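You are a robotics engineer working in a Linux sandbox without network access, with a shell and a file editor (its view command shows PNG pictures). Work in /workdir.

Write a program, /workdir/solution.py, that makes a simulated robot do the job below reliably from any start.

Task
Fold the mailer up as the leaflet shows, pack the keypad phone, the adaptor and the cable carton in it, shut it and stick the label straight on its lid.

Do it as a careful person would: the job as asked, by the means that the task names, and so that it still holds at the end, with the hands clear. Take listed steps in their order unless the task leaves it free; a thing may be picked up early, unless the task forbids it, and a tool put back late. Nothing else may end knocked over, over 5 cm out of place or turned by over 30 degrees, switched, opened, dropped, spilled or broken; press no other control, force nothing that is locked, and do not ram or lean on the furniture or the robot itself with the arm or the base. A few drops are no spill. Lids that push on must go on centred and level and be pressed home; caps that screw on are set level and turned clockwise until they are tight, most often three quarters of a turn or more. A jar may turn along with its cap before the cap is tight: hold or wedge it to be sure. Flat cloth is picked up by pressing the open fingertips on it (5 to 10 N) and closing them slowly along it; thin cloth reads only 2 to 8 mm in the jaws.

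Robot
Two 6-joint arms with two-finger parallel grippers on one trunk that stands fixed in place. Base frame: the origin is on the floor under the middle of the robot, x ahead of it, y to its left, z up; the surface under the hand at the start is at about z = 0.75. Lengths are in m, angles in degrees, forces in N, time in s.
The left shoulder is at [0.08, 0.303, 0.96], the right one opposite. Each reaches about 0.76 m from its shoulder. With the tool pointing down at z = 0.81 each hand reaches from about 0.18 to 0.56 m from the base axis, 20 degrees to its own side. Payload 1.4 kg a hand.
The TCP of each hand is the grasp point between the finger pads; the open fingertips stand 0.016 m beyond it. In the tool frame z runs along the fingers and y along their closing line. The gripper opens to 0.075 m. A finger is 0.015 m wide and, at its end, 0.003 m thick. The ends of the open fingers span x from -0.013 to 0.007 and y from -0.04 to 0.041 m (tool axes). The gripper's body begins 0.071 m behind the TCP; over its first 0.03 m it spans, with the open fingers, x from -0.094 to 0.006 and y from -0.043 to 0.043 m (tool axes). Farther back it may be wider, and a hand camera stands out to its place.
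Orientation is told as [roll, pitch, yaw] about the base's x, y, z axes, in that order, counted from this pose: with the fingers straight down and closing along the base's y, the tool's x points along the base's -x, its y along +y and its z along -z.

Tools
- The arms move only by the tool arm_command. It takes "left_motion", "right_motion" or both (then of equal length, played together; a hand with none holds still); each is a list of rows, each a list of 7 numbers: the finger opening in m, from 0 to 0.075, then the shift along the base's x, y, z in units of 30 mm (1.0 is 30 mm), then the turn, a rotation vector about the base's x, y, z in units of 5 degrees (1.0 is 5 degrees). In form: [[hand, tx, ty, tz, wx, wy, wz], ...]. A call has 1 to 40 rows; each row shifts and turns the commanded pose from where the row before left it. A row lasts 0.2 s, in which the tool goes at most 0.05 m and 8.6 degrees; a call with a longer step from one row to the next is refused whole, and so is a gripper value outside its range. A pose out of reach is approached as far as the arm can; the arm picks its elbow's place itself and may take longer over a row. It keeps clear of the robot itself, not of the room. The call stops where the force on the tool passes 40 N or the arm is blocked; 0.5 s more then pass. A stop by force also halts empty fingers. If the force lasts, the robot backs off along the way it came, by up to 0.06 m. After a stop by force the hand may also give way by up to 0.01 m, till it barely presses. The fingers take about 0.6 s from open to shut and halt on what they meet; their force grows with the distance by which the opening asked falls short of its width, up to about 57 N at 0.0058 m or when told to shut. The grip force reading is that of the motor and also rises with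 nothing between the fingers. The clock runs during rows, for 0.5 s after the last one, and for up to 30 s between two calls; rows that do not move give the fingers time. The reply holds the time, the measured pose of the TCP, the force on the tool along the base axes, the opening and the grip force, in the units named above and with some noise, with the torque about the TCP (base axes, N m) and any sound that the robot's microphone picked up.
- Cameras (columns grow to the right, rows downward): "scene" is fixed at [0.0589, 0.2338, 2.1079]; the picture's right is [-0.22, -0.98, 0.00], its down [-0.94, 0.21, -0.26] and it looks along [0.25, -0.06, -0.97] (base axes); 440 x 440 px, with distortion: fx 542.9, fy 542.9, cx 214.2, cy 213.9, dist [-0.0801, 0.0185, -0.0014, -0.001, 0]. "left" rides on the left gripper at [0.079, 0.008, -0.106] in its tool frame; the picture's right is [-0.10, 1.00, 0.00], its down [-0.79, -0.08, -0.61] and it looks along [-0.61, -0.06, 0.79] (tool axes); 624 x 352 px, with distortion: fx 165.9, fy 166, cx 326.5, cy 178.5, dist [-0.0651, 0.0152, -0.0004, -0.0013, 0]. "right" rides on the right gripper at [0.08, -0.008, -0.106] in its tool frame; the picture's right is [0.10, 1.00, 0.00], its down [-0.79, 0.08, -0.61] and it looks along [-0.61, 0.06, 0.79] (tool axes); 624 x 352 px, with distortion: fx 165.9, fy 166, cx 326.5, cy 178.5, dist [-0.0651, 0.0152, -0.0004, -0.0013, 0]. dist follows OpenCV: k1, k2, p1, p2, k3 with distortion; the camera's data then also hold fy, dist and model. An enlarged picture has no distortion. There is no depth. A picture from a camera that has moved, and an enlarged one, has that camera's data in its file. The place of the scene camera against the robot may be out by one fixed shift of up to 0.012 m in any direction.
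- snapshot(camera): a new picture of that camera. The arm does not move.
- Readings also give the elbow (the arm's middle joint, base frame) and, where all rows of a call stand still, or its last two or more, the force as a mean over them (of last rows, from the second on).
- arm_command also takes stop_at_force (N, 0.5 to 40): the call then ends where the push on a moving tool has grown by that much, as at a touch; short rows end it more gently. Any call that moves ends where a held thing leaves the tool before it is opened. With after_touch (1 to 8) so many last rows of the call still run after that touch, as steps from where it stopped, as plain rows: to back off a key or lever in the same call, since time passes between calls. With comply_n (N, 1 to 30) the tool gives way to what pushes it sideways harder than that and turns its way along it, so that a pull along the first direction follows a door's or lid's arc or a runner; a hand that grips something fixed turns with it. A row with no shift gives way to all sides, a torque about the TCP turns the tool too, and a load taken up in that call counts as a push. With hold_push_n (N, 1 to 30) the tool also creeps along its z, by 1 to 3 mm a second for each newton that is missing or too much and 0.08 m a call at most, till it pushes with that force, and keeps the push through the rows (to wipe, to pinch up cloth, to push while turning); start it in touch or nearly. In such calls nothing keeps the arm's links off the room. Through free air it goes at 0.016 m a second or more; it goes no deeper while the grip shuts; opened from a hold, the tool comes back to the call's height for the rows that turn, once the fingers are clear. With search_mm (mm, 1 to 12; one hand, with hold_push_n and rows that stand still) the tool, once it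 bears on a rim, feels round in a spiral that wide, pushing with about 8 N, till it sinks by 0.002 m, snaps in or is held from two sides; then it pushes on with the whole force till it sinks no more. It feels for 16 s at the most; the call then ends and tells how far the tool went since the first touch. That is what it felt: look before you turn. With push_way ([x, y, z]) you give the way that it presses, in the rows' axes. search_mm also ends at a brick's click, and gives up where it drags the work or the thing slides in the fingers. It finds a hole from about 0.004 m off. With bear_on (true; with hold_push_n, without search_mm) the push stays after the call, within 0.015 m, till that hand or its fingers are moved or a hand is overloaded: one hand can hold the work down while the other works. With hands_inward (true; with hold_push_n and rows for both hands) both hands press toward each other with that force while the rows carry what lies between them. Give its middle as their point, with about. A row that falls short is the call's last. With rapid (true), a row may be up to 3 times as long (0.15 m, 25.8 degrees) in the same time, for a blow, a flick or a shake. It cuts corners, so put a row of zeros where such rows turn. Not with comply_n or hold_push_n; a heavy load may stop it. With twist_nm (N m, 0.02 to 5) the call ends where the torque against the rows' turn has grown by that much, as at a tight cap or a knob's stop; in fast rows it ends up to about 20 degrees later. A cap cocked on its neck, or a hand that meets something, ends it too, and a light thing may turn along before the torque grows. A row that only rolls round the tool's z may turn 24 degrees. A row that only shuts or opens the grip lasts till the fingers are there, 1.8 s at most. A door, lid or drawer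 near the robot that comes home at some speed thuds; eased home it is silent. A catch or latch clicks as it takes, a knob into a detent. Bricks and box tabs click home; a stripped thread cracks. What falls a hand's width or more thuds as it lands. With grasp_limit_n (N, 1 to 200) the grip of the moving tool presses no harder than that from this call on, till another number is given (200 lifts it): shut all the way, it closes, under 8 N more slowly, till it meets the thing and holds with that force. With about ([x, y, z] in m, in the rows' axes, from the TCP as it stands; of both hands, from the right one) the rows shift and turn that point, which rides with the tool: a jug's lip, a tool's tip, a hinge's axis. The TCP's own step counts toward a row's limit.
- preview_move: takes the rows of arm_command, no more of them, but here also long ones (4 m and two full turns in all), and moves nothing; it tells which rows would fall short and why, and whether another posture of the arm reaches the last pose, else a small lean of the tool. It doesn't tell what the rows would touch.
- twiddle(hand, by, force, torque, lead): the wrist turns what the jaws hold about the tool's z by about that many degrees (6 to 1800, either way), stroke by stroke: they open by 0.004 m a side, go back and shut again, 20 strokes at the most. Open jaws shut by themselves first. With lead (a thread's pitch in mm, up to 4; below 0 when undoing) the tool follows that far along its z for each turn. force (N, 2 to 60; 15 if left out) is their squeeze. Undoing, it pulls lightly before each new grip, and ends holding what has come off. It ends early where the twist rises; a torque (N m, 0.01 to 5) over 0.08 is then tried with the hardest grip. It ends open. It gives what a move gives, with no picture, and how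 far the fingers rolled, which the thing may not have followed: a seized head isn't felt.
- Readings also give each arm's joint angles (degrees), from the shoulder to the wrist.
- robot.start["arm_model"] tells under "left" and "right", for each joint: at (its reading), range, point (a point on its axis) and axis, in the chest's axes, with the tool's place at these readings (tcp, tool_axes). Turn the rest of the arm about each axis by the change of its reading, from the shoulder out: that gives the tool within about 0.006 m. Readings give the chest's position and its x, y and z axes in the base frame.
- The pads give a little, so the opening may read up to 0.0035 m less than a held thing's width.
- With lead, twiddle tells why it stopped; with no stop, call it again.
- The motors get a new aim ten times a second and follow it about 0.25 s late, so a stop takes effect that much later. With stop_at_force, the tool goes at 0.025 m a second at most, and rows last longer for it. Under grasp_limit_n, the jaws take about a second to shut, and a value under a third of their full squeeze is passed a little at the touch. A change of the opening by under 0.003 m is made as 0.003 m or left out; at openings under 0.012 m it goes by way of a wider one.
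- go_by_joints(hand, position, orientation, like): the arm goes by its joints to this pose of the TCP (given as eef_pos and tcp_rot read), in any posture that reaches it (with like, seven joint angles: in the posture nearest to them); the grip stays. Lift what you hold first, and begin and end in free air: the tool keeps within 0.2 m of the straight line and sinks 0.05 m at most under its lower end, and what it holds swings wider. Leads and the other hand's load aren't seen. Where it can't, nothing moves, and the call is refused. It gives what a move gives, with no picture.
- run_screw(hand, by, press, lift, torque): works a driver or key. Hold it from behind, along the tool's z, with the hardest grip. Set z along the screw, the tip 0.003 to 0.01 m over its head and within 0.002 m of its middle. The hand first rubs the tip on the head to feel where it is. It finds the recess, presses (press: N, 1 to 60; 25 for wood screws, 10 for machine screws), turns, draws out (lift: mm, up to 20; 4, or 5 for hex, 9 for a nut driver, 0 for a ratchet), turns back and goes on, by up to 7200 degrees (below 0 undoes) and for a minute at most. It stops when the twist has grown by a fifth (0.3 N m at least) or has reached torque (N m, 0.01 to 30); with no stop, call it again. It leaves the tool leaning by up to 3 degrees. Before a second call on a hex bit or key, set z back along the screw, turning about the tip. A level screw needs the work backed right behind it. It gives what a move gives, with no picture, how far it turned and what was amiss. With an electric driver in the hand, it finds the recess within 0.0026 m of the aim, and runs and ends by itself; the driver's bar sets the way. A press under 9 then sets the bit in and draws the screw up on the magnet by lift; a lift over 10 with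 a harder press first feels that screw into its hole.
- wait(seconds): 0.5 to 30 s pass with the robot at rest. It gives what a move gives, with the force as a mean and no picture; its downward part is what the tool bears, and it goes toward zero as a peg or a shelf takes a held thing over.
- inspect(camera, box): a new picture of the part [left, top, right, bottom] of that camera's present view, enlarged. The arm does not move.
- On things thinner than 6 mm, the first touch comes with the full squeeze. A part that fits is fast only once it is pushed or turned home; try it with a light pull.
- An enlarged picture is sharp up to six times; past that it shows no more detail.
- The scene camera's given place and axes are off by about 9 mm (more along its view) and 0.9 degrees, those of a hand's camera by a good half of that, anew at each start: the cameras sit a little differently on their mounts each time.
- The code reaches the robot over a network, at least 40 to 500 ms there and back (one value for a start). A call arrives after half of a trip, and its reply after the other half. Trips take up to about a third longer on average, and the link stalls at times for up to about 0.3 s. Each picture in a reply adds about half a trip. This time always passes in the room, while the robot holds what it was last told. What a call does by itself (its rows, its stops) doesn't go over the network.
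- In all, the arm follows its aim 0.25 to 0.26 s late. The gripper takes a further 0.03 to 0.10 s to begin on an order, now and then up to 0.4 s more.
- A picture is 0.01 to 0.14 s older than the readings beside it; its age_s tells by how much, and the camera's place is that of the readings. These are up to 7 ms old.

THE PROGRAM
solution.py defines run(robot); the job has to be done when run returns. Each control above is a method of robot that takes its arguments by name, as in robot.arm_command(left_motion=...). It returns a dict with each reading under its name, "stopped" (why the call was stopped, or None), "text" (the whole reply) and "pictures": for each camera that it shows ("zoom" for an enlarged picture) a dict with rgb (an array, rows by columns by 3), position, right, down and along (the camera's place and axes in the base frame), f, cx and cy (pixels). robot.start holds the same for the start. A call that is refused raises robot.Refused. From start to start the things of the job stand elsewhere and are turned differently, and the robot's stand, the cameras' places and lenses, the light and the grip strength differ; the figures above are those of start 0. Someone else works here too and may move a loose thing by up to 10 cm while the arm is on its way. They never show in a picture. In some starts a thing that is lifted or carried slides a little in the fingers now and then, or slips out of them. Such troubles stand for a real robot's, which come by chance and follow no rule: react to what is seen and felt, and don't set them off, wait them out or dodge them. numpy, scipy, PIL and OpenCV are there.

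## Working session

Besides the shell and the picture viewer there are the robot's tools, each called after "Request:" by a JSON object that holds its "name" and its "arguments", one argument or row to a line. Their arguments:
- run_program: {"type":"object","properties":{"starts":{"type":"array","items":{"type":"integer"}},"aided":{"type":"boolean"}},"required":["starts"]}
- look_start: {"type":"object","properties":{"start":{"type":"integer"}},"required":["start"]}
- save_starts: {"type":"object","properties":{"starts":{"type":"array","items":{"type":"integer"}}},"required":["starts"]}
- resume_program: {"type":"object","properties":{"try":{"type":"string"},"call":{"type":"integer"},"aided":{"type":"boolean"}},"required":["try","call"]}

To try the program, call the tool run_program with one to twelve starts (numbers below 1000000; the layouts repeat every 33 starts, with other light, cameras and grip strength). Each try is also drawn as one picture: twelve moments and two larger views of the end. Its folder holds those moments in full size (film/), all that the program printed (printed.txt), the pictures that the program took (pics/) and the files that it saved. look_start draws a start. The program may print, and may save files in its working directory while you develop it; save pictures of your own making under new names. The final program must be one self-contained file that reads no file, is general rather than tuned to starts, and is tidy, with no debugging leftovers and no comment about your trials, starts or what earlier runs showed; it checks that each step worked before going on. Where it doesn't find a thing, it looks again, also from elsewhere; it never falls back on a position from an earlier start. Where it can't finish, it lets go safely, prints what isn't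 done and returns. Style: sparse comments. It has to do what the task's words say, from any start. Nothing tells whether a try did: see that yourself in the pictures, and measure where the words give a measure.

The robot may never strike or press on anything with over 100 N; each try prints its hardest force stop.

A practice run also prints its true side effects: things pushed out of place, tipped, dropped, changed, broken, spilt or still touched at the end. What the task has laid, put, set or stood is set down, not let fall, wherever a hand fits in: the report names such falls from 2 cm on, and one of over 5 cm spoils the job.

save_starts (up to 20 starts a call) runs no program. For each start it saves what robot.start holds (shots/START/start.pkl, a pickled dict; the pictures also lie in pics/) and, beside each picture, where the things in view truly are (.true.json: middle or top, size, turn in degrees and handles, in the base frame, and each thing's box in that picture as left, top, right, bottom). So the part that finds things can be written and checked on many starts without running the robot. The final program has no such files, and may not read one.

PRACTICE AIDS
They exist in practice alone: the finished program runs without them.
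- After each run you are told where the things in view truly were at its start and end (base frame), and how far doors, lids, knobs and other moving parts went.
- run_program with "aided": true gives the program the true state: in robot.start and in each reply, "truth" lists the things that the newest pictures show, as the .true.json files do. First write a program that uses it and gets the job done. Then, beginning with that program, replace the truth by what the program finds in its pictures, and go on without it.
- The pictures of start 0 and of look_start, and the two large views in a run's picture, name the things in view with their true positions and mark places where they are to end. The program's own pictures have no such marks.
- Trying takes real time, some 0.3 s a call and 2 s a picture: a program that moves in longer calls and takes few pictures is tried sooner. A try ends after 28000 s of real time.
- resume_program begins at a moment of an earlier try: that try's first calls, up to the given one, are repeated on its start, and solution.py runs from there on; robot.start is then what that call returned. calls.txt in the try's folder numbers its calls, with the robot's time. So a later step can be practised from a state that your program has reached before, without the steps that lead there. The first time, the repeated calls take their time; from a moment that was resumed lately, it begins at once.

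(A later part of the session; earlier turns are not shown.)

```bash
cd /workdir; cat src/d_job.py src/z_run.py; cat exp.py
```

```text
PARK = {"left": (0.23, 0.55, 0.98), "right": (0.25, -0.48, 0.98)}


def lean(hand, pitch=0.0, roll=0.0, yaw=0.0, swing=0.0):
    """A tool turned by yaw towards the other hand, its top leant out to its own side and to the robot,
    and the whole then swung round from that side towards the robot."""
    return rz(SIDE[hand] * swing) @ ry(-pitch) @ rx(-SIDE[hand] * roll) @ rz(-SIDE[hand] * yaw)


class Job:
    def __init__(self, robot):
        self.rig = Rig(robot)
        self.arm = self.rig.arm
        self.eyes = Eyes(self.rig)
        self.mailer = Mailer(Frame(0.4, 0, 0))
        self.things = things_to_pack()
        self.label = self.room = self.plan = None

    @property
    def frame(self):
        return self.mailer.frame

    def pose(self, *arguments, **named):
        return self.mailer.frame.pose(*arguments, **named)

    def park(self, *hands):
        spots = {h: Pose(vec(*PARK[h]), rz(SIDE[h] * 30) @ DOWN, OPEN) for h in hands}
        self.rig.move(0.04, 7.5, **spots)

    def find_blank(self):
        for centre, radius in ((0.45, 0.45), (0.5, 0.36), (0.45, 0.55)):
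            view = self.eyes.overview(vec(centre, 0, BENCH), radius)
            score, mailer = search_blank(view)
            x, _, share = fit_outline(lambda x: ([view], mailer.varied(x)), vec(0.02, 0.02, 0.1), (6, 4, 3))
            if score > 0.6 and share > 0.4:
                self.mailer = mailer.varied(x)
                return
        raise Trouble("the flat mailer is not to be seen")

    def measure(self, *names):
        """The mailer with its place and these folds measured anew, and the share of its outline that fits."""
        view, mailer = self.eyes.overview(self.frame.out((0.02, 0, 0.03)), 0.27), self.mailer
        x, covariance, share = fit_outline(lambda x: ([view], mailer.varied(x, names)),
                                           vec(0.02, 0.02, 0.1, *[0.2] * len(names)), (16, 12, 8, 5, 3, 3))
        return mailer.varied(x, names), share

    def track(self, *names):
        self.mailer, share = self.measure(*names)
        return share

    def calibrate(self, frame, places):
        shots, tips = [self.eyes.take("scene", self.eyes.scene_box(self.frame.out((0.07, 0, 0)), 0.29))], []
        for hand in HANDS:
            close = []
            for u, v, z, *turn in places:
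                self.rig.move(0.04, 7.5, **{hand: frame.pose((u, SIDE[hand] * v, z), lean(hand, *turn), OPEN)})
                shots.append(self.eyes.take(hand))
                if turn[0] > 20:
                    close.append(self.eyes.take(hand, (256, 110, 396, 210)))
            px = self.eyes.finger_tips(close) if close else None
            if px is not None:
                tips.append((close[0], px))
            self.rig.nudge(hand, (0, 0, 0.06), 0.04)
            self.park(hand)
        self.mailer, misfit = self.eyes.calibrate(shots, tips, self.mailer)
        return misfit

    def touch(self, p, turn, force=(0, 0, 0)):
        """The pose of the shut fingers whose lowest corner is at the height of p."""
        R = turn @ DOWN
        return self.pose(vec(*p) + (0, 0, 0.0055 * abs(R[2, 0]) + 0.003 * abs(R[2, 1])), turn, 0, push=force)

    def drag_spots(self, hand, frames):
        """The places on the blank that this hand can follow through the frames, each with its track and pose."""
        for spot in DRAG_SPOTS:
            track = np.array([f.out(spot) for f in frames])
            if (SIDE[hand] * track[:, 1]).min() < -0.07 or track[:, 0].min() < max(0.29, self.room.edge + 0.02):
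                continue
            for pitch in (5, 16, 27):
                first = self.touch(spot, rz(-self.frame.yaw) @ lean(hand, pitch, 22, 45))
                poses = [first.shifted(p - track[0]) for p in track]
                if (self.arm[hand].reaches(*(p.shifted(0.03 * first.R[:, 2] + 0.03 * UP) for p in poses))
                        and min(self.room.clearance(hand_cloud(0) @ p.R.T + p.p) for p in poses) > 0.008):
                    yield track, poses, pitch
                    break

    def drag(self, frames):
        """Presses two fingertips, far apart, on the flat blank and slides it through the frames."""
        frames = [self.frame] + frames
        pairs = [(np.linalg.norm(a[0][0] - b[0][0]) - 0.002 * (a[2] + b[2]), a[1], b[1])
                 for a, b in itertools.product(*(list(self.drag_spots(h, frames)) for h in HANDS))
                 if (a[0] - b[0])[:, 1].min() > 0.11]
        if not pairs:
            return False
        paths, ways = {}, dict(zip(HANDS, max(pairs, key=lambda pair: pair[0])[1:]))
        for hand, way in ways.items():
            paths[hand] = [way[0].shifted(0.01 * UP), way[0], way[0].pushing(-6 * UP)]
            for a, b in zip(way, way[1:]):
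                push = 3.2 * (b.p - a.p) / max(0.004, np.linalg.norm(b.p - a.p)) - 6 * UP
                paths[hand] += [a.pushing(push), b.pushing(push)]
        self.rig.move(0.04, 7.5, **{h: way[0].shifted(0.08 * UP) for h, way in ways.items()})
        moved = self.rig.move(0.012, **paths)
        for _ in range(2):
            if moved and max(np.linalg.norm(self.arm[h].lag[:2]) for h in HANDS) > 0.004:
                for hand in HANDS:
                    self.arm[hand].lean_in(2, (1, 1, 0))
                moved = self.rig.move(0.012, **{h: self.arm[h].aim for h in HANDS})
        for hand in HANDS:
            self.rig.relax(hand)
        ends = {h: ways[h][-1].shifted((self.arm[h].actual.p - ways[h][-1].p) * (1, 1, 0)) for h in HANDS}
        self.rig.move(0.015, **{h: [end.pushing(-6 * UP), end, end.shifted(0.015 * UP)] for h, end in ends.items()})
        self.rig.move(0.04, **{h: end.shifted(0.1 * UP) for h, end in ends.items()})
        self.park(*HANDS)
        return True


DRAG_SPOTS = [(u, s * v, Mailer.CARD) for u, v in ((0, 0.2), (0, 0.13), (0, 0.06), (-0.085, 0.115), (-0.09, 0.05), (0.085, 0.115),
                                                   (0.09, 0.04), (0.18, 0.11), (0.17, 0.04), (0.245, 0.04)) for s in (1, -1)]
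ROUGH = ((-0.02, 0.06, 0.12, 10, 10, 30), (0.0, 0.12, 0.12, 0, 25, 90))
FINE = ((0.0, 0.22, 0.09, 0, 10, 90), (0.08, 0.15, 0.09, 25, 30, 70), (-0.02, 0.12, 0.09, 0, 40, 90),
        (-0.11, 0.02, 0.07, 5, 10, 80), (-0.04, -0.03, 0.09, 30, 20, 40), (-0.07, 0.15, 0.06, -5, -10, 0),
        (0.0, 0.08, 0.08, 30, 0, -20), (-0.02, 0.02, 0.04, 15, 0, 0))


class Worker(Labeller):
    def learn_cameras(self, places, frame=None):
        """Calibrates on the flat blank; again, if the blank was moved meanwhile."""
        errors = [self.arm[h].errors for h in HANDS] + [self.eyes.scene_error]
        for _ in range(3):
            self.calibrate(frame or self.frame, places)
            fitted = self.frame
            self.find_blank()
            if fitted.near(self.frame, 0.006, 2):
                self.mailer.frame = fitted
                return
            self.arm["left"].errors, self.arm["right"].errors, self.eyes.scene_error = errors
            self.find_blank()
        raise Trouble("the cameras could not be calibrated")

    def survey(self):
        self.park(*HANDS)
        self.find_blank()
        self.learn_cameras(ROUGH, Frame(*np.clip(self.frame.out(MIDDLE / 2)[:2], (0.38, -0.04), (0.43, 0.04)), 0))
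        self.find_label()
        for thing in self.things:
            self.locate(thing)
        self.room = Room(self.eyes.look("scene"), self.mailer, self.things, self.label)

    def make_room(self):
        _, self.plan, way, in_way = self.room.plan(self.frame, self.things)
        needed = self.room.needed(self.plan, way)
        for thing in in_way:
            for _ in range(5):
                self.locate(thing)
                if self.shift(thing, needed):
                    break
            else:
                raise Trouble(f"the {thing.name} could not be moved aside")

    def place_blank(self):
        goal = self.plan["flat"]
        for attempt in range(14):
            self.find_blank()
            if (abs(self.frame.o[:2] - goal[:2]) < (0.007, 0.012)).all() and abs(wrap(self.frame.yaw - goal[2])) < 3:
                return self.learn_cameras(FINE)
            way = self.room.way(self.frame, goal, self.things)
            turns = abs(wrap(way[:, 2] - self.frame.yaw))
            for most in (58, 42, 27, 12):
                part = way[:max(2, np.argmax(turns > most))] if turns.max() > most else way
                if self.drag([Frame(*f) for f in part[:1:-3][::-1]] or [Frame(*part[-1])]):
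                    break
        raise Trouble("the blank could not be slid into place")

    def go_to(self, hand, stage):
        self.carry(hand, Frame(*self.plan[stage]))

    def fold_ends(self):
        self.pry_front()
        self.crack_back()
        self.raise_back()
        self.park(*HANDS)
        self.track("front", "back", "lid")

    def fold_left_ears(self):
        self.take_front("right")
        self.go_to("right", "ears")
        self.track("back")
        self.fold_ear("left", "back", True)
        self.fold_ear("left", "front")
        self.park("left")
        self.track("back", "left back ear", "left front ear")
        self.stand_back()
        self.stand_front("right", 87)
        self.clamp_ears("left")
        self.release("right")

    def fold_right_ears(self):
        self.fold_ear("right", "back")
        self.fold_ear("right", "front")
        self.take_ears("right")
        self.release("left")

    def fold_left_side(self):
        self.go_to("right", "left")
        self.raise_side("left")
        self.roll_side("left")
        self.release("right")
        self.park("right")

    def fold_right_side(self):
        self.go_to("left", "right")
        self.raise_side("right")
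        self.roll_side("right")
        self.release("right")
        self.park("right")
        self.go_to("left", "pack")
        self.release("left")
        self.park("left")
        self.mailer.folds |= {"front": 89, "back": 88, "lid": 0}
        self.track()

    def pack_all(self):
        for thing in list(self.things):
            self.pack(thing)
        self.track()

    def fold_flaps(self):
        self.hold_front("left")
        self.go_to("left", "shut")
        self.fold_tuck()
        self.fold_wing("right")
        self.park("right")
        self.release("left", 0.026)
        self.park("left")
        self.track()
        self.hold_front("right")
        self.fold_wing("left")
        self.park("left")
        self.release("right", 0.026)
        self.park("right")
        self.track("tuck")

    def shut(self):
        self.shut_lid()
        self.press_lid()
        self.park("left")
        self.mailer.folds |= {"back": 90, "lid": 90, "tuck": 90, "left wing": 90, "right wing": 90}
        self.track()

    def stick_label(self):
        self.find_label()
        z = self.pinch_label()
        if z is None or not self.peel_label(z):
            raise Trouble("the label could not be taken")
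        held = Frame(*self.frame.out((-0.007, -0.005, 0))[:2], self.frame.yaw)
        self.lay_label(held)
        self.press_label(held, turned(held, 0, 0.007))

    def steps(self):
        return (self.survey, self.make_room, self.place_blank, self.fold_ends, self.fold_left_ears, self.fold_right_ears,
                self.fold_left_side, self.fold_right_side, self.pack_all, self.fold_flaps, self.shut, self.stick_label)


def run(robot):
    job = Worker(robot)
    try:
        for step in job.steps():
            step()
    except Trouble as trouble:
        print("Not done:", trouble)
def run(robot):
    j=begin(robot); self=j; u=-.043; QUIET[0]=1
    def span(angle=0, w=OPEN, far=0, near=0, z=0, ahead=0):
        gap = min(OPEN, w + 0.003)
        pose = self.finger((u, 0.06, Mailer.CARD + z), lean("left", 2.5 - angle, 0, 90), gap, push=vec(ahead,0,-far))
        return pose.pushing(-near * UP, (0, -gap / 2, TIP)).opened(w)
    move, notch = self.rig.move, 0.0032
    def tips(tag=''):
        a=j.arm['left'].actual; w=j.arm['left'].reading.w; print('   ',tag,*[np.round(j.frame.into(a.point(0,s*w/2))*1000,1) for s in (1,-1)], 'fw',now('front wall'),'g',j.squeeze('left'),'F',np.round(j.arm['left'].force),true_of('mailer',j.frame))
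    def start(n=3,ahead=0):
        move(0.04, 7.5, left=span(z=0.04))
        self.rig.follow("left", [span(z=0.008)], 0.015, 0)
        move(0.01, left=[span(far=3, near=2), span(far=15, near=4)]); tips('down')
        for w in OPEN - notch * np.arange(1, n+1): move(1, rest=1, left=span(0, w, 17, 4,ahead=ahead))
        tips('shut'); return w
    def end(a,w):
        move(1, left=span(a, w, 2)); move(1, rest=1, left=span(a, OPEN, z=0.002)); move(0.02, left=[span(a, z=0.02), span(5, z=0.05)]); tips('end')
        return now('front wall')>4
    w=start()
    for a in (0,2,4,6,8,11,14):
        move(1,5,left=span(a,w,19,-min(a/2,4))); tips(a)
    if end(14,w): return
    w=start(ahead=5)
    for a in (0,3,6,9,12,15):
        move(1,5,left=span(a,w,19,-min(a/2,4),ahead=5)); tips(a)
    if end(14,w): return
    w=start()
    move(1,8.4,left=[span(a,w,19,-min(a/2,4)) for a in (8,16,24,32)]); tips('fast')
    if end(32,w): return
    w=start(ahead=5)
    move(1,8.4,left=[span(a,w,19,-min(a/2,4),ahead=5) for a in (8,16,24,32)]); tips('fast push')
    if end(32,w): return
```

```bash
cd /workdir; cat src/f_shut.py src/g_pack.py src/h_label.py
```

```text
class Shutter(Folder):
    def hold_front(self, hand):
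        def at(z, w):
            return self.on_front(hand, 90, w, z, v=0.045, roll=48)

        self.rig.move(0.04, 7.5, **{hand: at(0.13, 0.026)})
        self.rig.follow(hand, [at(0.076, 0.026)], 0.02, 0)
        self.rig.move(0.012, **{hand: at(0.044, 0.026)})
        self.rig.move(0.012, rest=3, **{hand: at(0.044, 0)})
        self.rig.move(0.012, **{hand: at(0.044, 0).pushing(-17 * UP)})

    def on_tuck(self, fold, twist=0, w=0.022, v=0.068):
        """Fingers astride the tuck from the right; they bear on it when twisted by some 25 degrees."""
        R, t = Mailer(self.frame, self.mailer.folds | {"tuck": fold}).placements()["tuck"]
        p = self.frame.into(R @ vec(0.2505, -v, Mailer.CARD / 2 + twist / 10000) + t)
        return self.pose(p, lean("right", 0, 70, fold - 90 + twist), w, (0, 0, 0.004))

    def fold_tuck(self):
        move = self.rig.move
        move(0.04, 7.5, right=self.on_tuck(0, 15, 0.05, 0.14).shifted(0.02 * UP))
        self.rig.follow("right", [self.on_tuck(0, 15, 0.05, 0.105)], 0.02, 0)
        move(0.015, right=[self.on_tuck(0, 15, 0.04), self.on_tuck(0, 25)])
        self.rig.follow("right", [self.on_tuck(a, 32) for a in (20, 42, 64, 85, 105, 122)], most=2, within=0.005)
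        self.rig.relax("right")
        move(0.015, right=[self.on_tuck(a, 15) for a in (100, 80)] + [self.on_tuck(64, 0, 0.03)])
        move(0.03, right=self.on_tuck(64, 0, 0.03, 0.15).shifted(0.02 * UP))
        self.mailer.folds["tuck"] = 64

    def on_wing(self, hand, fold, out=0.038, behind=0.004, push=0.0, give=0.0):
        turn = lean(hand, 0, np.interp(fold, (60, 170), (55, 63)), 15, np.interp(fold, (20, 70, 140, 170), (22, 10, 45, 55)))
        pose = self.on_panel(f"{hand} wing", {f"{hand} wing": fold}, (0.168, SIDE[hand] * (0.0845 + out), -behind), turn)
        return pose.shifted(-give * self.frame.R[:, 0]).pushing(self.frame.R @ vec(-cos(fold), -SIDE[hand] * sin(fold), 0) * push)

    def fold_wing(self, hand):
        move = self.rig.move
        move(0.04, 7.5, **{hand: self.on_wing(hand, 0, 0.085, 0.02).shifted(0.03 * UP)})
        move(0.02, **{hand: self.on_wing(hand, 0, 0.04, 0.03)})
        sweep = ((15, 3, 0.014), (38, 3, 0.019), (65, 2, 0.015), (95, 1.5, 0.006), (125, 1.5, 0), (152, 1.5, 0), (175, 2, 0), (186, 3, 0))
        self.rig.follow(hand, [self.on_wing(hand, a, push=f, give=g) for a, f, g in sweep], most=4, within=0.012, gate=0.012)
        self.rig.relax(hand)
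        move(0.015, **{hand: [self.on_wing(hand, a) for a in (150, 125, 100, 75)] + [self.on_wing(hand, 70, behind=0.05)]})
        self.mailer.folds[f"{hand} wing"] = 92

    def on_corner(self, slope, tuck, w=0.043, reach=0.037, push=0.0):
        """The front fingertip on the tuck, the other towards the lid, which slopes up so much from its crease."""
        R, t = self.mailer.placements()["back"]
        hinge = self.frame.into(R @ vec(0.117, 0.01, Mailer.CARD / 2) + t)
        down_lid, flap = ry(slope)[:, 0], ry(slope + 180 - tuck)
        p = hinge - 0.1045 * down_lid + flap @ vec(reach, 0, -0.0015)
        return self.finger(p, lean("left", max(12, 55 - slope), 0, 90), w, (-1, 0, 0), push * down_lid)

    def shut_lid(self):
        move, rest = self.rig.move, self.mailer.folds["tuck"]
        slope = 180 - self.mailer.folds["back"] - self.mailer.folds["lid"]
        first = self.on_corner(slope, rest)
        move(0.04, 7.5, left=first.shifted(0.045 * UP))
        self.rig.follow("left", [first.shifted(0.008 * UP)], 0.02, 0)
        way = ((86, 72, 1), (78, 88, 2), (68, 102, 3), (57, 112, 3), (46, 116, 3), (36, 116, 2), (27, 116, 2), (20, 114, 2))
        self.rig.follow("left", [self.on_corner(a, b, push=f) for a, b, f in way], most=3, within=0.004)

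    def on_top(self, slope, pitch, w, push):
        """The rear fingertip on the lid."""
        R, t = self.mailer.placements()["back"]
        hinge = self.frame.into(R @ vec(0.117, 0.01, Mailer.CARD / 2) + t)
        p = hinge + ry(slope) @ vec(-0.068, 0, 0.0015)
        return self.finger(p, lean("left", pitch, 0, 90), w, (1, 0, 0), -push * ry(slope)[:, 2])

    def press_lid(self):
        way = ((19, 22, 0.047, 5), (15, 8, 0.056, 5), (8, 2, 0.056, 6), (0, 2, 0.056, 8))
        self.rig.relax("left")
        for pose in way:
            self.rig.move(0.006, left=self.on_top(*pose))
        self.rig.move(0.01, rest=2, left=self.on_top(-1, 2, 0.056, 16))
        self.let_go("left")


SHOULDER = vec(0.06, 0.3)
# where each thing goes in the tray: u, v, the height of what it lies on, and the heading of the hand
BERTHS = {"keypad phone": (0.002, 0, 0.003, -90), "adaptor": (0.007, -0.031, 0.02, 0), "cable carton": (0.007, 0.031, 0.02, 0)}


def turned(frame, turn, along=0.0):
    return Frame(*frame.out((along, 0, 0))[:2], frame.yaw + turn)


class Packer(Shutter):
    def spot(self, thing, view, centre, radius):
        score, rough = thing.search(view, centre, radius)
        fine, frame = thing.refine(view, rough)
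        return frame if max(score, fine) > 0.78 else None

    def locate(self, thing):
        """Looks for the thing where it was, then over the whole bench."""
        near = [(thing.frame.o, 0.16)] if thing.frame else []
        for centre, radius in near + [(vec(0.48, 0.28, BENCH), 0.3), (vec(0.48, -0.1, BENCH), 0.35)]:
            frame = self.spot(thing, self.eyes.overview(centre, radius), centre, radius)
            if frame:
                thing.frame = frame
                return
        raise Trouble(f"the {thing.name} is not to be seen")

    def astride(self, frame, tilt, w, z=0.0):
        return frame.pose((0, 0, z + 0.005), ry(-tilt), w)

    def room_for(self, pose, thing):
        """How near the hand comes to anything but this thing."""
        P = hand_cloud(pose.w) @ pose.R.T + pose.p
        walls = rim(self.mailer, pose.p)[0]
        gaps = [self.room.clearance(P), cKDTree(np.r_[walls[walls[:, 2] > BENCH + 0.012], np.zeros((1, 3))]).query(P)[0].min() - 0.004]
        for other in self.things:
            if other is not thing:
                u0, u1, v0, v1 = other.box()
                u, v, z = other.frame.into(P).T
                gaps.append(np.max([u0 - u, u - u1, v0 - v, v - v1, z - other.height], 0).min())
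        return min(gaps)

    def can_reach(self, *poses):
        clear = all(min(p.point(0.096, 0, -0.12)[0] - 0.175, p.point(-0.02, 0, -0.06)[0] - 0.22) > 0 for p in poses)
        return clear and self.arm["left"].reaches(*poses)

    def grasp_cost(self, thing, frame, tilt):
        """How awkward it is to take or set down the thing with the hand heading along this frame."""
        pose = self.astride(frame, tilt, min(OPEN, thing.width + 0.024))
        gap = self.room_for(pose, thing)
        if gap < 0.001 or not self.can_reach(pose.shifted(0.075 * UP), pose.shifted(0.004 * pose.R[:, 2])):
            return np.inf
        return (max(0.012 - gap, 0) / 0.005) ** 2 + ((tilt - 30) / 14) ** 2

    def grasps(self, thing, frame, tilts=(-10, 0, 10, 20, 27, 33, 39, 44)):
        found = [(self.grasp_cost(thing, turned(frame, turn), tilt), turn, tilt) for turn in (0, 180) for tilt in tilts]
        return sorted(g for g in found if g[0] < np.inf)

    def packing_grasps(self, thing, frame):
        return self.grasps(thing, frame, (27, 33, 39, 44) if BERTHS[thing.name][3] == 0 else (5, 15, 27, 33, 39, 44))

    def swing(self, frames, tilt, w, z):
        """Poses from over one frame to over the next, with the wrist turned the way that it can go."""
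        way = []
        for a, b in zip(frames, frames[1:]):
            bearings = [np.degrees(np.arctan2(*(f.o[:2] - SHOULDER)[::-1])) for f in (a, b)]
            yaws = [bearing + wrap(f.yaw - bearing) for f, bearing in zip((a, b), bearings)]
            way += [self.astride(Frame(*(a.o + s * (b.o - a.o))[:2], np.interp(s, (0, 1), yaws)), tilt, w, z) for s in (0, 0.5, 1)]
        return way

    def holds(self, thing):
        return -0.008 < self.arm["left"].reading.w - thing.width < 0.005

    def pick(self, thing, turn, tilt):
        """Takes the thing, unless the hand's camera shows that it is not where it was."""
        move, arm, w = self.rig.move, self.arm["left"], min(OPEN, thing.width + 0.024)
        frame = turned(thing.frame, turn)
        move(0.04, 7.5, left=self.swing([Frame(*PARK["left"][:2], 30), frame], tilt, w, 0.13)[1:])
        move(0.02, left=self.astride(frame, tilt, w, 0.065))
        seen = self.spot(thing, self.eyes.look("left"), frame.o, 0.09)
        if seen is None or np.linalg.norm(seen.o - frame.o) > 0.022 or abs(wrap(seen.yaw - frame.yaw, 180)) > 14:
            return False
        self.rig.follow("left", [self.astride(frame, tilt, w, 0.03)], 0.015, 1)
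        move(0.01, left=self.astride(frame, tilt, w))
        self.rig.relax("left")
        if arm.lag[2] > -0.009:
            move(1, rest=5, options={"grasp_limit_n": 24}, left=self.astride(frame, tilt, 0))
        if self.holds(thing):
            move(0.02, left=self.astride(frame, tilt, 0, 0.07))
            return self.holds(thing)
        move(1, rest=2, left=self.astride(frame, tilt, w, 0.002))
        return False

    def set_down(self, thing, frames, tilt, high, low):
        move = self.rig.move
        move(0.03, 7.5, left=self.swing(frames, tilt, 0, high))
        if not self.holds(thing):
            return False
        self.rig.follow("left", [self.astride(frames[-1], tilt, 0, high - 0.015)], 0.015, 1)
        move(0.012, left=self.astride(frames[-1], tilt, 0, low - 0.003))
        self.rig.relax("left")
        held = self.holds(thing)
        move(1, rest=2, left=self.astride(frames[-1], tilt, thing.width + 0.009, low - 0.001))
        move(0.015, left=self.astride(frames[-1], tilt, thing.width + 0.009, high))
        return held

    def withdraw(self):
        self.rig.move(0.03, options={"grasp_limit_n": 200}, left=self.arm["left"].aim.shifted(0.04 * UP))
        self.park("left")

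    def shift(self, thing, needed):
        """Moves the thing to a free place from which it can be packed."""
        others = [t for t in self.things if t is not thing]
        grasps = self.grasps(thing, thing.frame)
        if not grasps:
            return self.draw(thing)
        plans = []
        for cost, place in self.room.spots(thing, needed, others):
            if plans and cost > min(plans)[0]:
                break
            if self.packing_grasps(thing, place):
                plans += [(cost + (c + self.grasp_cost(thing, place, tilt)) / 3, turn, tilt, *place.o[:2], place.yaw) for c, turn, tilt in grasps[:3]]
                plans = [p for p in plans if p[0] < np.inf]
        if not plans:
            raise Trouble(f"there is no free place for the {thing.name}")
        _, turn, tilt, *place = min(plans)
        done = self.pick(thing, turn, tilt) and self.set_down(thing, [turned(thing.frame, turn), Frame(*place)], tilt, 0.06, 0)
        if done:
            thing.frame = turned(Frame(*place), turn)
        self.withdraw()
        return done

    def draw(self, thing):
        """Slides the thing under a fingertip to where it can be taken."""
        start, near = thing.frame, np.minimum(self.room.low, self.room.around(*(t for t in self.things if t is not thing)))
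        shifts = np.moveaxis(np.mgrid[-0.16:0.161:0.02, -0.16:0.161:0.02], 0, 2).reshape(-1, 2)
        lengths = np.linalg.norm(shifts, axis=1)
        cost = 10 * lengths + sum(self.room.crowding(near, np.c_[start.o[:2] + s * shifts, np.full(len(shifts), start.yaw)], [thing.box()], 0.012)
                                  for s in (0.25, 0.5, 0.75, 1))
        for k in cost.argsort()[:120]:
            ends = [Frame(*(start.o[:2] + s * shifts[k]), start.yaw) for s in (1, 0.8)]
            if lengths[k] < 0.03 or not all(self.grasps(thing, end, (20, 33, 39)) for end in ends):
                continue
            for pitch, yaw in ((30, 0), (42, 0), (15, 0), (0, 0), (42, 90), (52, 90), (60, 90), (0, 90)):
                turn = rz(np.degrees(np.arctan2(*(start.o[:2] - SHOULDER)[::-1])) - start.yaw) @ lean("left", pitch, 0, yaw)
                first = start.pose((0, 0, thing.height + 0.002), turn, 0)
                last, pull = first.shifted(ends[0].o - start.o), 2.5 * unit(ends[0].o - start.o)
                if self.can_reach(first.shifted(0.05 * UP), first.shifted(0.01 * first.R[:, 2]), last) and min(self.room_for(p, thing) for p in (first, last)) > 0.003:
                    self.rig.move(0.04, 7.5, left=[first.shifted(0.12 * UP - 0.06 * first.R[:, 2]), first.shifted(0.05 * UP)])
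                    self.rig.follow("left", [first.shifted(0.012 * UP)], 0.015, 1)
                    self.rig.move(0.01, left=[first, first.pushing(-4 * UP), first.pushing(pull - 4 * UP), last.pushing(pull - 4 * UP), last.pushing(-3 * UP)])
                    self.let_go("left", 0.06 * UP)
                    self.withdraw()
                    thing.frame = ends[0]
                    return False
        raise Trouble(f"the {thing.name} is out of reach")

    def in_tray(self, thing):
        return (abs(self.frame.into(thing.frame.o)[:2]) < (0.05, 0.085)).all()

    def pack(self, thing):
        u, v, z, heading = BERTHS[thing.name]
        for _ in range(7):
            self.locate(thing)
            if self.in_tray(thing):
                break
            grasps = self.packing_grasps(thing, thing.frame)
            if not grasps:
                self.shift(thing, self.room.needed({"pack": self.frame.place}, []))
                continue
            _, turn, tilt = grasps[0]
            berth = turned(Frame(*self.frame.out((u, v, 0))[:2], self.frame.yaw + heading), 0, -cos(turn) * thing.pins / 2)
            beside = Frame(*self.frame.out((u - 0.01, 0.2, 0))[:2], berth.yaw / 2)
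            done = self.pick(thing, turn, tilt) and self.set_down(thing, [turned(thing.frame, turn), beside, berth], tilt, 0.09, z)
            if abs(self.frame.into(self.arm["left"].aim.p)[1]) < 0.12:
                self.rig.move(0.03, 7.5, left=self.astride(beside, tilt, OPEN, 0.11))
            self.withdraw()
            if done:
                break
        else:
            raise Trouble(f"the {thing.name} could not be packed")
        self.things.remove(thing)


LID = 0.0665


class Labeller(Packer):
    def on_label(self, frame, z, w=0.0, back=0.0, left=0.0, tip=0.0, pitch=58):
        """The right fingers on the near right corner of a label that lies at this height."""
        p = (0.014 - LABEL[0] / 2 - back, 0.007 - LABEL[1] / 2 + left, z)
        return frame.pose(p, rx(-tip) @ lean("right", pitch, 38, -90), w)

    def find_label(self):
        for centre, radius in ((vec(0.5, -0.27, BENCH), 0.28), (vec(0.5, 0, BENCH), 0.5)):
            view = self.eyes.overview(centre, radius)
            score, rough = search_label(view, centre, radius)
            if score > 0.7:
                self.label = fit_label(view, rough, FEEDER_HEIGHT, vec(0.01, 0.01, 1e-4, 1e-4, 1e-4, 0.1), (8, 4, 3))[0]
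                return
        raise Trouble("the label is not to be seen")

    def pinch_label(self):
        """Takes the label by its corner, where it stands out from the feeder; gives the height at which it did."""
        move, follow, label = self.rig.move, self.rig.follow, self.label
        move(0.04, 7.5, right=self.on_label(label, FEEDER_HEIGHT + 0.07, 0.03, 0.05, -0.01))
        move(0.02, right=self.on_label(label, FEEDER_HEIGHT + 0.045, 0.03, 0.035, -0.01))
        label, z, share = fit_label(self.eyes.look("right", (236, 60, 436, 220)), label, FEEDER_HEIGHT,
                                    vec(0.015, 0.015, 0.015, 0.03, 0.03, 0.08), (40, 24, 12, 6, 3))
        if share < 0.7:
            return None
        self.label = label
        follow("right", [self.on_label(label, z + 0.008, 0.03, 0.03, -0.01)], 0.02, 0)
        follow("right", [self.on_label(label, z + 0.002, 0.028)], 0.01, 1)
        move(0.005, rest=3, right=self.on_label(label, z + 0.002))
        self.rig.relax("right")
        return z

    def peel_label(self, z):
        way = ((0.01, 0, 0, 0), (0.022, -0.003, 0.003, 5), (0.036, -0.006, 0.008, 10), (0.05, -0.008, 0.014, 14),
               (0.065, -0.01, 0.02, 14), (0.08, -0.01, 0.026, 10), (0.1, 0, 0.03, 0))
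        for up, back, left, tip in way:
            moved = self.rig.move(0.008, right=self.on_label(self.label, z + up, 0, back, left, tip))
            if not moved or np.linalg.norm(self.arm["right"].lag) > 0.025:
                return False
        return True

    def lay_label(self, place):
        move = self.rig.move
        move(0.03, right=[self.on_label(place, 0.16), self.on_label(place, LID + 0.052, 0, -0.008, 0, -8)])
        way = ((0.04, -0.01, -8), (0.03, -0.009, -7), (0.02, -0.005, -4), (0.01, -0.0015, 0))
        move(0.006, right=[self.on_label(place, LID + z, 0, back, 0, tip) for z, back, tip in way])
        self.rig.follow("right", [self.on_label(place, LID + 0.004)], 0.006, 0)

    def on_patch(self, place, u, v, over=0.0, force=0.0):
        """The left fingertip on the label."""
        return place.pose((u, v, LID + over), lean("left", 8, 22, 90), 0, (0.006, 0, TIP), -force * UP)

    def dab(self, place, spots):
        path = []
        for u, v in spots:
            above, on = self.on_patch(place, u, v, 0.007), self.on_patch(place, u, v, force=5)
            path += [above, on, on, above]
        return self.rig.move(0.02, left=path)

    def press_label(self, held, place):
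        move = self.rig.move
        move(0.04, 7.5, left=self.on_patch(place, 0.013, 0.036, 0.08))
        self.rig.follow("left", [self.on_patch(place, 0.013, 0.036, 0.008)], 0.02, 0)
        self.dab(place, [(0.013, 0.036), (0, 0.018), (0.013, 0)])
        move(0.01, left=[self.on_patch(place, 0, 0, 0.007), self.on_patch(place, 0, 0, force=8)])
        move(0.006, rest=1, right=self.on_label(held, LID + 0.014, 0.016, -0.006))
        move(0.006, right=[self.on_label(held, LID + 0.014, 0.016, back, left) for back, left in ((0.004, -0.006), (0.012, -0.014), (0.025, -0.03))])
        move(0.03, right=self.on_label(held, LID + 0.06, 0.016, 0.04, -0.06))
        self.park("right")
        for v in range(2, -3, -1):
            self.dab(place, [(0.0128 * u * (-1) ** v, 0.018 * v) for u in range(-2, 3)])
        self.let_go("left")
        self.park("left")
```

```bash
cd /workdir; cat dev.py; cat runs/082*/log.txt | tail -50
```

```text
# ---------------- development only ----------------
import base64, pickle, zlib, traceback
import time, builtins
np.set_printoptions(precision=3, suppress=True, linewidth=200)
_log = open('log.txt', 'w')


def print(*a, **k):
    builtins.print(*a, **k, file=_log, flush=True)


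Top = Job
while Top.__subclasses__(): Top = Top.__subclasses__()[0]


def freeze(o):
    if isinstance(o, Job): return ('@', 'Job', freeze(vars(o)))
    if isinstance(o, Spy): return ('@spy',)
    if isinstance(o, dict): return {k: freeze(v) for k, v in o.items() if k not in ('pictures', 'truth', 'text')}
    if isinstance(o, list): return [freeze(v) for v in o]
    if type(o).__name__ in ('Rig', 'Arm', 'Pose', 'Frame', 'Eyes', 'View', 'Mailer', 'Job', 'Thing', 'Room', 'Map'):
        d = {k: v for k, v in vars(o).items() if not (type(o).__name__ == 'Eyes' and k == 'rig') and k not in ('log', 'hue')}
        if 'rgb' in d: d['rgb'] = None
        if type(o).__name__ == 'Map': d = {k: d[k] for k in ('x', 'y', 'cell')}
        return ('@', type(o).__name__, freeze(d))
    return o


def thaw(o, spy):
    if isinstance(o, tuple) and len(o) and isinstance(o[0], str) and o[0] == '@spy': return spy
    if isinstance(o, tuple) and len(o) and isinstance(o[0], str) and o[0] == '@':
        x = object.__new__(Top if o[1] == "Job" else globals()[o[1]]); vars(x).update(thaw(o[2], spy))
        if o[1] == 'Pose' and 'push' in vars(x): x.load = np.r_[x.push, cross(TIP * x.R[:, 2], x.push)]
        return x
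    if isinstance(o, dict): return {k: thaw(v, spy) for k, v in o.items()}
    if isinstance(o, list): return [thaw(v, spy) for v in o]
    return o


class Spy:
    def __init__(s, robot):
        s.r = robot; s.start = robot.start; s.Refused = robot.Refused; s.n = 0; s.parts = {}; s.seen = []; s.note(robot.start)
        s.job = None; s.fmax = 0

    def note(s, r):
        s.clock = r.get('clock') or getattr(s, 'clock', 0)
        for t in r.get('truth') or []: s.parts[t['name']] = t
        if r.get('truth'): s.seen = [t['name'] for t in r['truth']]

    def __getattr__(s, name):
        f = getattr(s.r, name)

        def call(**k):
            r = f(**k); s.n += 1; s.note(r)
            if r['stopped']: print('  [%d] STOP' % s.n, r['stopped'][:200], r.get('left_contact_force'), r.get('right_contact_force'))
            for l in r['text'].split('\n'):
                if name == 'arm_command' and l.strip() and not l.startswith(('clock', 'left_', 'right_', 'chest', 'left joints', 'right joints', 'stops so far', 'stopped in')): print('  [%d] >>' % s.n, l[:220])
            return r
        return call


SPY = None
ONLY = []


def ckpt(name):
    pickle.dump((SPY.n, freeze(SPY.job), SPY.parts), open('ck_%s.pkl' % name, 'wb')); print('== ckpt', name, 'call', SPY.n)


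def say(tag='', *hands):
    s, j = SPY, SPY.job
    f = j.mailer.frame; out = '%d %s' % (s.n, tag)
    for h in hands:
        a = j.rig.arm[h]
        out += ' %s%s F%s w%.0f' % (h[0].upper(), np.round(f.into(a.actual.point()) * 1000).astype(int), np.round(a.force @ f.R).astype(int), a.reading.w * 1000) + (' g%.0f' % j.rig.reply[h + '_grasp_force'] if j.rig.reply[h + '_grasp_force'] > 2 and a.reading.w > .001 else '')
    if 'mailer' in s.parts:
        m = s.parts['mailer']
        out += ' m%s %.0f' % (np.round(f.into(m['centre']) * 1000).astype(int), wrap(m['yaw'] + 90 - f.yaw)) + (' t%.0f' % m['tilt'] if m['tilt'] else '')
        out += ' ' + ' '.join('%s=%.0f' % (''.join(x[0] for x in n.split()[1:]) + ('g' if 'wing' in n else ''), s.parts[n]['now']) for n in sorted(s.seen) if 'now' in s.parts[n] and abs(s.parts[n]['now']) > 1.4 and (not ONLY or any(o in n for o in ONLY)))
    print(out.replace('[ ', '[').replace('[ ', '[').replace('   ', ' ').replace('  ', ' '))


def zoom(c=(0, 0, 0.03), r=0.17):
    return SPY.job.eyes.overview(SPY.job.mailer.frame.out(c), r)


def begin(robot):
    global SPY
    SPY = Spy(robot)
    if STATE:
        SPY.n, frozen, parts = pickle.loads(zlib.decompress(base64.b64decode(STATE)))
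        SPY.parts = parts | SPY.parts
        SPY.job = thaw(frozen, SPY); SPY.job.eyes.rig = SPY.job.rig; SPY.job.arm = SPY.job.rig.arm
        if not hasattr(SPY.job.eyes, 'tones'): SPY.job.eyes.tones = {c: View(p).tone() for c, p in robot.start['pictures'].items()}
    else:
        SPY.job = Top(SPY)
    return SPY.job


def cheat(gauge=(0.010, -0.002)):
    m = SPY.parts['mailer']; j = SPY.job
    j.mailer = Mailer(Frame(m['centre'][0] - gauge[0], m['centre'][1] - gauge[1], wrap(m['yaw'] + 90)), j.mailer.folds)


import sys
QUIET = [False]
_move = Rig.move


def _logged(self, *a, **k):
    ok = _move(self, *a, **k)
    f = sys._getframe(1)
    while f.f_code.co_name in ('nudge', '<lambda>', 'go'): f = f.f_back
    if not QUIET[0] and f.f_code.co_name not in ('park', 'calibrate'):
        say('%s+%d' % (f.f_code.co_name[:9], f.f_lineno - f.f_code.co_firstlineno), *[h for h in HANDS if h in k])
    return ok


Rig.move = _logged


_track = Job.track


def _tracked(self, *a, **k):
    r = _track(self, *a, **k); f = self.frame
    print('   track', np.round(f.o[:2] * 1000), '%.1f' % f.yaw, {n: round(self.mailer.folds[n]) for n in a}, np.round(r, 2)); say('seen')
    return r


Job.track = _tracked


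def watch(cls, name, show=None):
    f = getattr(cls, name)

    def g(self, *a, **k):
        r = f(self, *a, **k)
        print('   .%s' % name, *(show(self, r, *a) if show else [r])); return r
    setattr(cls, name, g)


def true_of(name, frame=None):
    t = SPY.parts.get(name)
    if not t: return '-'
    m = SPY.parts['mailer']; f = SPY.job.frame
    if frame == 'box':
        F = Frame(*m['centre'][:2], m['yaw'] + 90); return '%s %.0f t%.0f' % (np.round(F.into(t['centre']) * 1000).astype(int), wrap(t['yaw'] + 90 - F.yaw), t['tilt'])
    return '%s %.0f t%.0f' % (np.round(frame.into(t['centre']) * 1000).astype(int), wrap(t['yaw'] + 90 - frame.yaw, 180), t['tilt'])


def P3(f): return '(%.3f %.3f %.0f)' % tuple(f.place if isinstance(f, Frame) else f)


watch(Job, 'find_blank', lambda j, r: [P3(j.frame), true_of('mailer', j.frame)])
watch(Job, 'calibrate', lambda j, r, *a: [np.round(r, 1), P3(j.frame), true_of('mailer', j.frame)])
watch(Job, 'measure', lambda j, r, *a: [{n: round(r[0].folds[n], 1) for n in a}, '%.2f' % r[1], P3(r[0].frame), [SPY.parts.get('mailer %s' % n, {}).get('now') for n in ('back wall', 'lid')]])
watch(Room, 'plan', lambda j, r, *a: ['%.1f' % r[0], *map(P3, r[1].values()), [t.name for t in r[3]], 'edge %.3f' % j.edge])
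watch(Packer, 'spot', lambda j, r, t, *a: [t.name, r and P3(r), r and true_of(t.name, r)])
watch(Packer, 'pick', lambda j, r, t, *a: [r, t.name, a, 'w%.0f' % (1000 * j.arm['left'].reading.w)])
watch(Packer, 'set_down', lambda j, r, t, fr, *a: [r, t.name, P3(fr[-1]), true_of(t.name, fr[-1])])
watch(Packer, 'pack', lambda j, r, t: [t.name, true_of(t.name, 'box')])
watch(Folder, 'pry_front')
watch(Labeller, 'find_label', lambda j, r: [P3(j.label), true_of('label', j.label)])
watch(Labeller, 'pinch_label', lambda j, r: [r, P3(j.label), true_of('label', j.label), j.squeeze('right'), j.arm['right'].reading.w])
watch(Labeller, 'peel_label', lambda j, r, z: [r, true_of('label', j.label), j.squeeze('right')])
watch(Labeller, 'lay_label', lambda j, r, z: [true_of('label', 'box')])
watch(Labeller, 'press_label', lambda j, r, *z: [true_of('label', 'box')])


def now(n): return SPY.parts.get('mailer ' + n, {}).get('now', np.nan)


FAILED = {
    'fold_ends': lambda: now('back wall') < 60 or now('front wall') < 25,
    'fold_left_ears': lambda: min(now('left back ear'), now('left front ear')) < 80,
    'fold_right_ears': lambda: min(now('right back ear'), now('right front ear')) < 80,
    'fold_left_side': lambda: now('left outer wall') < 85,
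    'fold_right_side': lambda: now('right outer wall') < 85,
    'shut': lambda: now('lid') < 70,
}


def steps(robot, first=None, last=None):
    j = begin(robot); t0 = time.time(); names = [s.__name__ for s in j.steps()]; res = 'all steps'
    for step in j.steps()[names.index(first) if first else 0:names.index(last) + 1 if last else None]:
        try: step()
        except Exception:
            print('#### FAIL', step.__name__, traceback.format_exc()[-700:]); res = 'exception in ' + step.__name__; break
        print('####', step.__name__, 'call', SPY.n, 't=%.0f' % SPY.clock, 'real %.0f' % (time.time() - t0)); say('####'); ckpt(step.__name__)
        if FAILED.get(step.__name__, bool)(): print('#### ABORT', step.__name__); res = 'bad after ' + step.__name__; break
    builtins.print(res)
    return j
    down [-46.   61.6  -0.4] [-120.9   61.6   -3.9] fw 0.1 g 0.0 F [-1. -2. 21.] [10 -4  1] 0 t0
    shut [-48.8  61.7  -0.9] [-116.    61.9   -3.8] fw 0.7 g 9.0 F [-4. -1. 22.] [11 -4  2] -1 t0
    0 [-49.   61.5   0. ] [-116.1   61.7   -2.8] fw 0.7 g 9.3 F [-2. -1. 17.] [11 -4  2] -1 t0
    2 [-48.9  61.5  -0.4] [-116.1   61.7   -0.9] fw 2.1 g 8.7 F [-3. -1. 18.] [11 -3  2] -1 t0
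    4 [-48.6  61.6  -0.1] [-115.7   61.7    2. ] fw 4.5 g 8.6 F [-3. -1. 19.] [11 -3  1] -1 t0
    6 [-48.4  61.6  -0.1] [-115.5   61.7    4. ] fw 6.5 g 8.0 F [-2. -2. 19.] [11 -3  1] -1 t0
    8 [-48.4  61.6   0.6] [-115.    61.7    6.9] fw 8.7 g 7.8 F [-3.  1. 17.] [11 -3  1] -1 t0
    11 [-48.   61.6   0.8] [-114.2   61.8   10.5] fw 11.8 g 7.0 F [-3. -1. 15.] [11 -3  1] -1 t0
    14 [-47.9  61.6   0.8] [-113.3   61.7   13.7] fw 15.0 g 6.0 F [-4. -0. 15.] [11 -3  1] -1 t0
    end [-40.7  58.4  52.9] [-115.3   57.9   55.4] fw 0.0 g 0.0 F [ 3. -4. -1.] [12 -3  1] -1 t0
    down [-44.7  61.6  -0.9] [-119.3   61.1   -4.5] fw 0.0 g 0.1 F [-1. -1. 21.] [12 -3  1] -1 t0
    shut [-43.2  63.1  -0. ] [-111.8   62.8   -4.1] fw 0.5 g 16.8 F [-8. -2. 22.] [12 -3  2] -1 t0
    0 [-43.5  62.6   0.6] [-112.1   62.3   -3.2] fw 0.6 g 16.7 F [-6. -2. 18.] [12 -3  1] -1 t0
    3 [-43.3  62.9   0.1] [-112.    62.6   -0.2] fw 4.0 g 15.6 F [-7. -3. 19.] [13 -4  1] -1 t0
    6 [-43.   62.8   0.5] [-111.6   62.5    3.6] fw 7.3 g 16.0 F [-7.  0. 17.] [13 -4  1] -1 t0
    9 [-42.5  62.9   1. ] [-110.6   62.6    8.2] fw 11.3 g 14.0 F [-7. -1. 16.] [13 -4  1] -1 t0
    12 [-42.1  62.9   1.2] [-109.4   62.6   11.2] fw 14.2 g 13.4 F [-6. -0. 16.] [13 -4  1] -1 t0
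    15 [-41.9  62.8   1. ] [-108.6   62.6   14.7] fw 15.0 g 12.0 F [-6. -0. 16.] [13 -4  1] -1 t0
    end [-41.6  60.6  52.6] [-116.3   60.1   55. ] fw 0.5 g 0.0 F [ 1. -2. -1.] [14 -4  2] -1 t0
    down [-45.3  61.3  -0.6] [-119.9   60.8   -4.5] fw 0.5 g 0.1 F [-2.  0. 22.] [14 -4  1] -1 t0
    shut [-45.5  61.7  -0.7] [-113.2   61.7   -5.3] fw 0.6 g 12.1 F [-4. -1. 22.] [14 -4  2] -1 t0
    fast [-43.2  60.9   2. ] [-100.4   61.2   33. ] fw 9.2 g 0.0 F [-1.  1. 14.] [14 -4  1] -1 t0
    end [-41.4  58.2  55.7] [-116.    57.9   58.5] fw 9.2 g 0.1 F [ 2. -2. -0.] [14 -4  1] -1 t0
```

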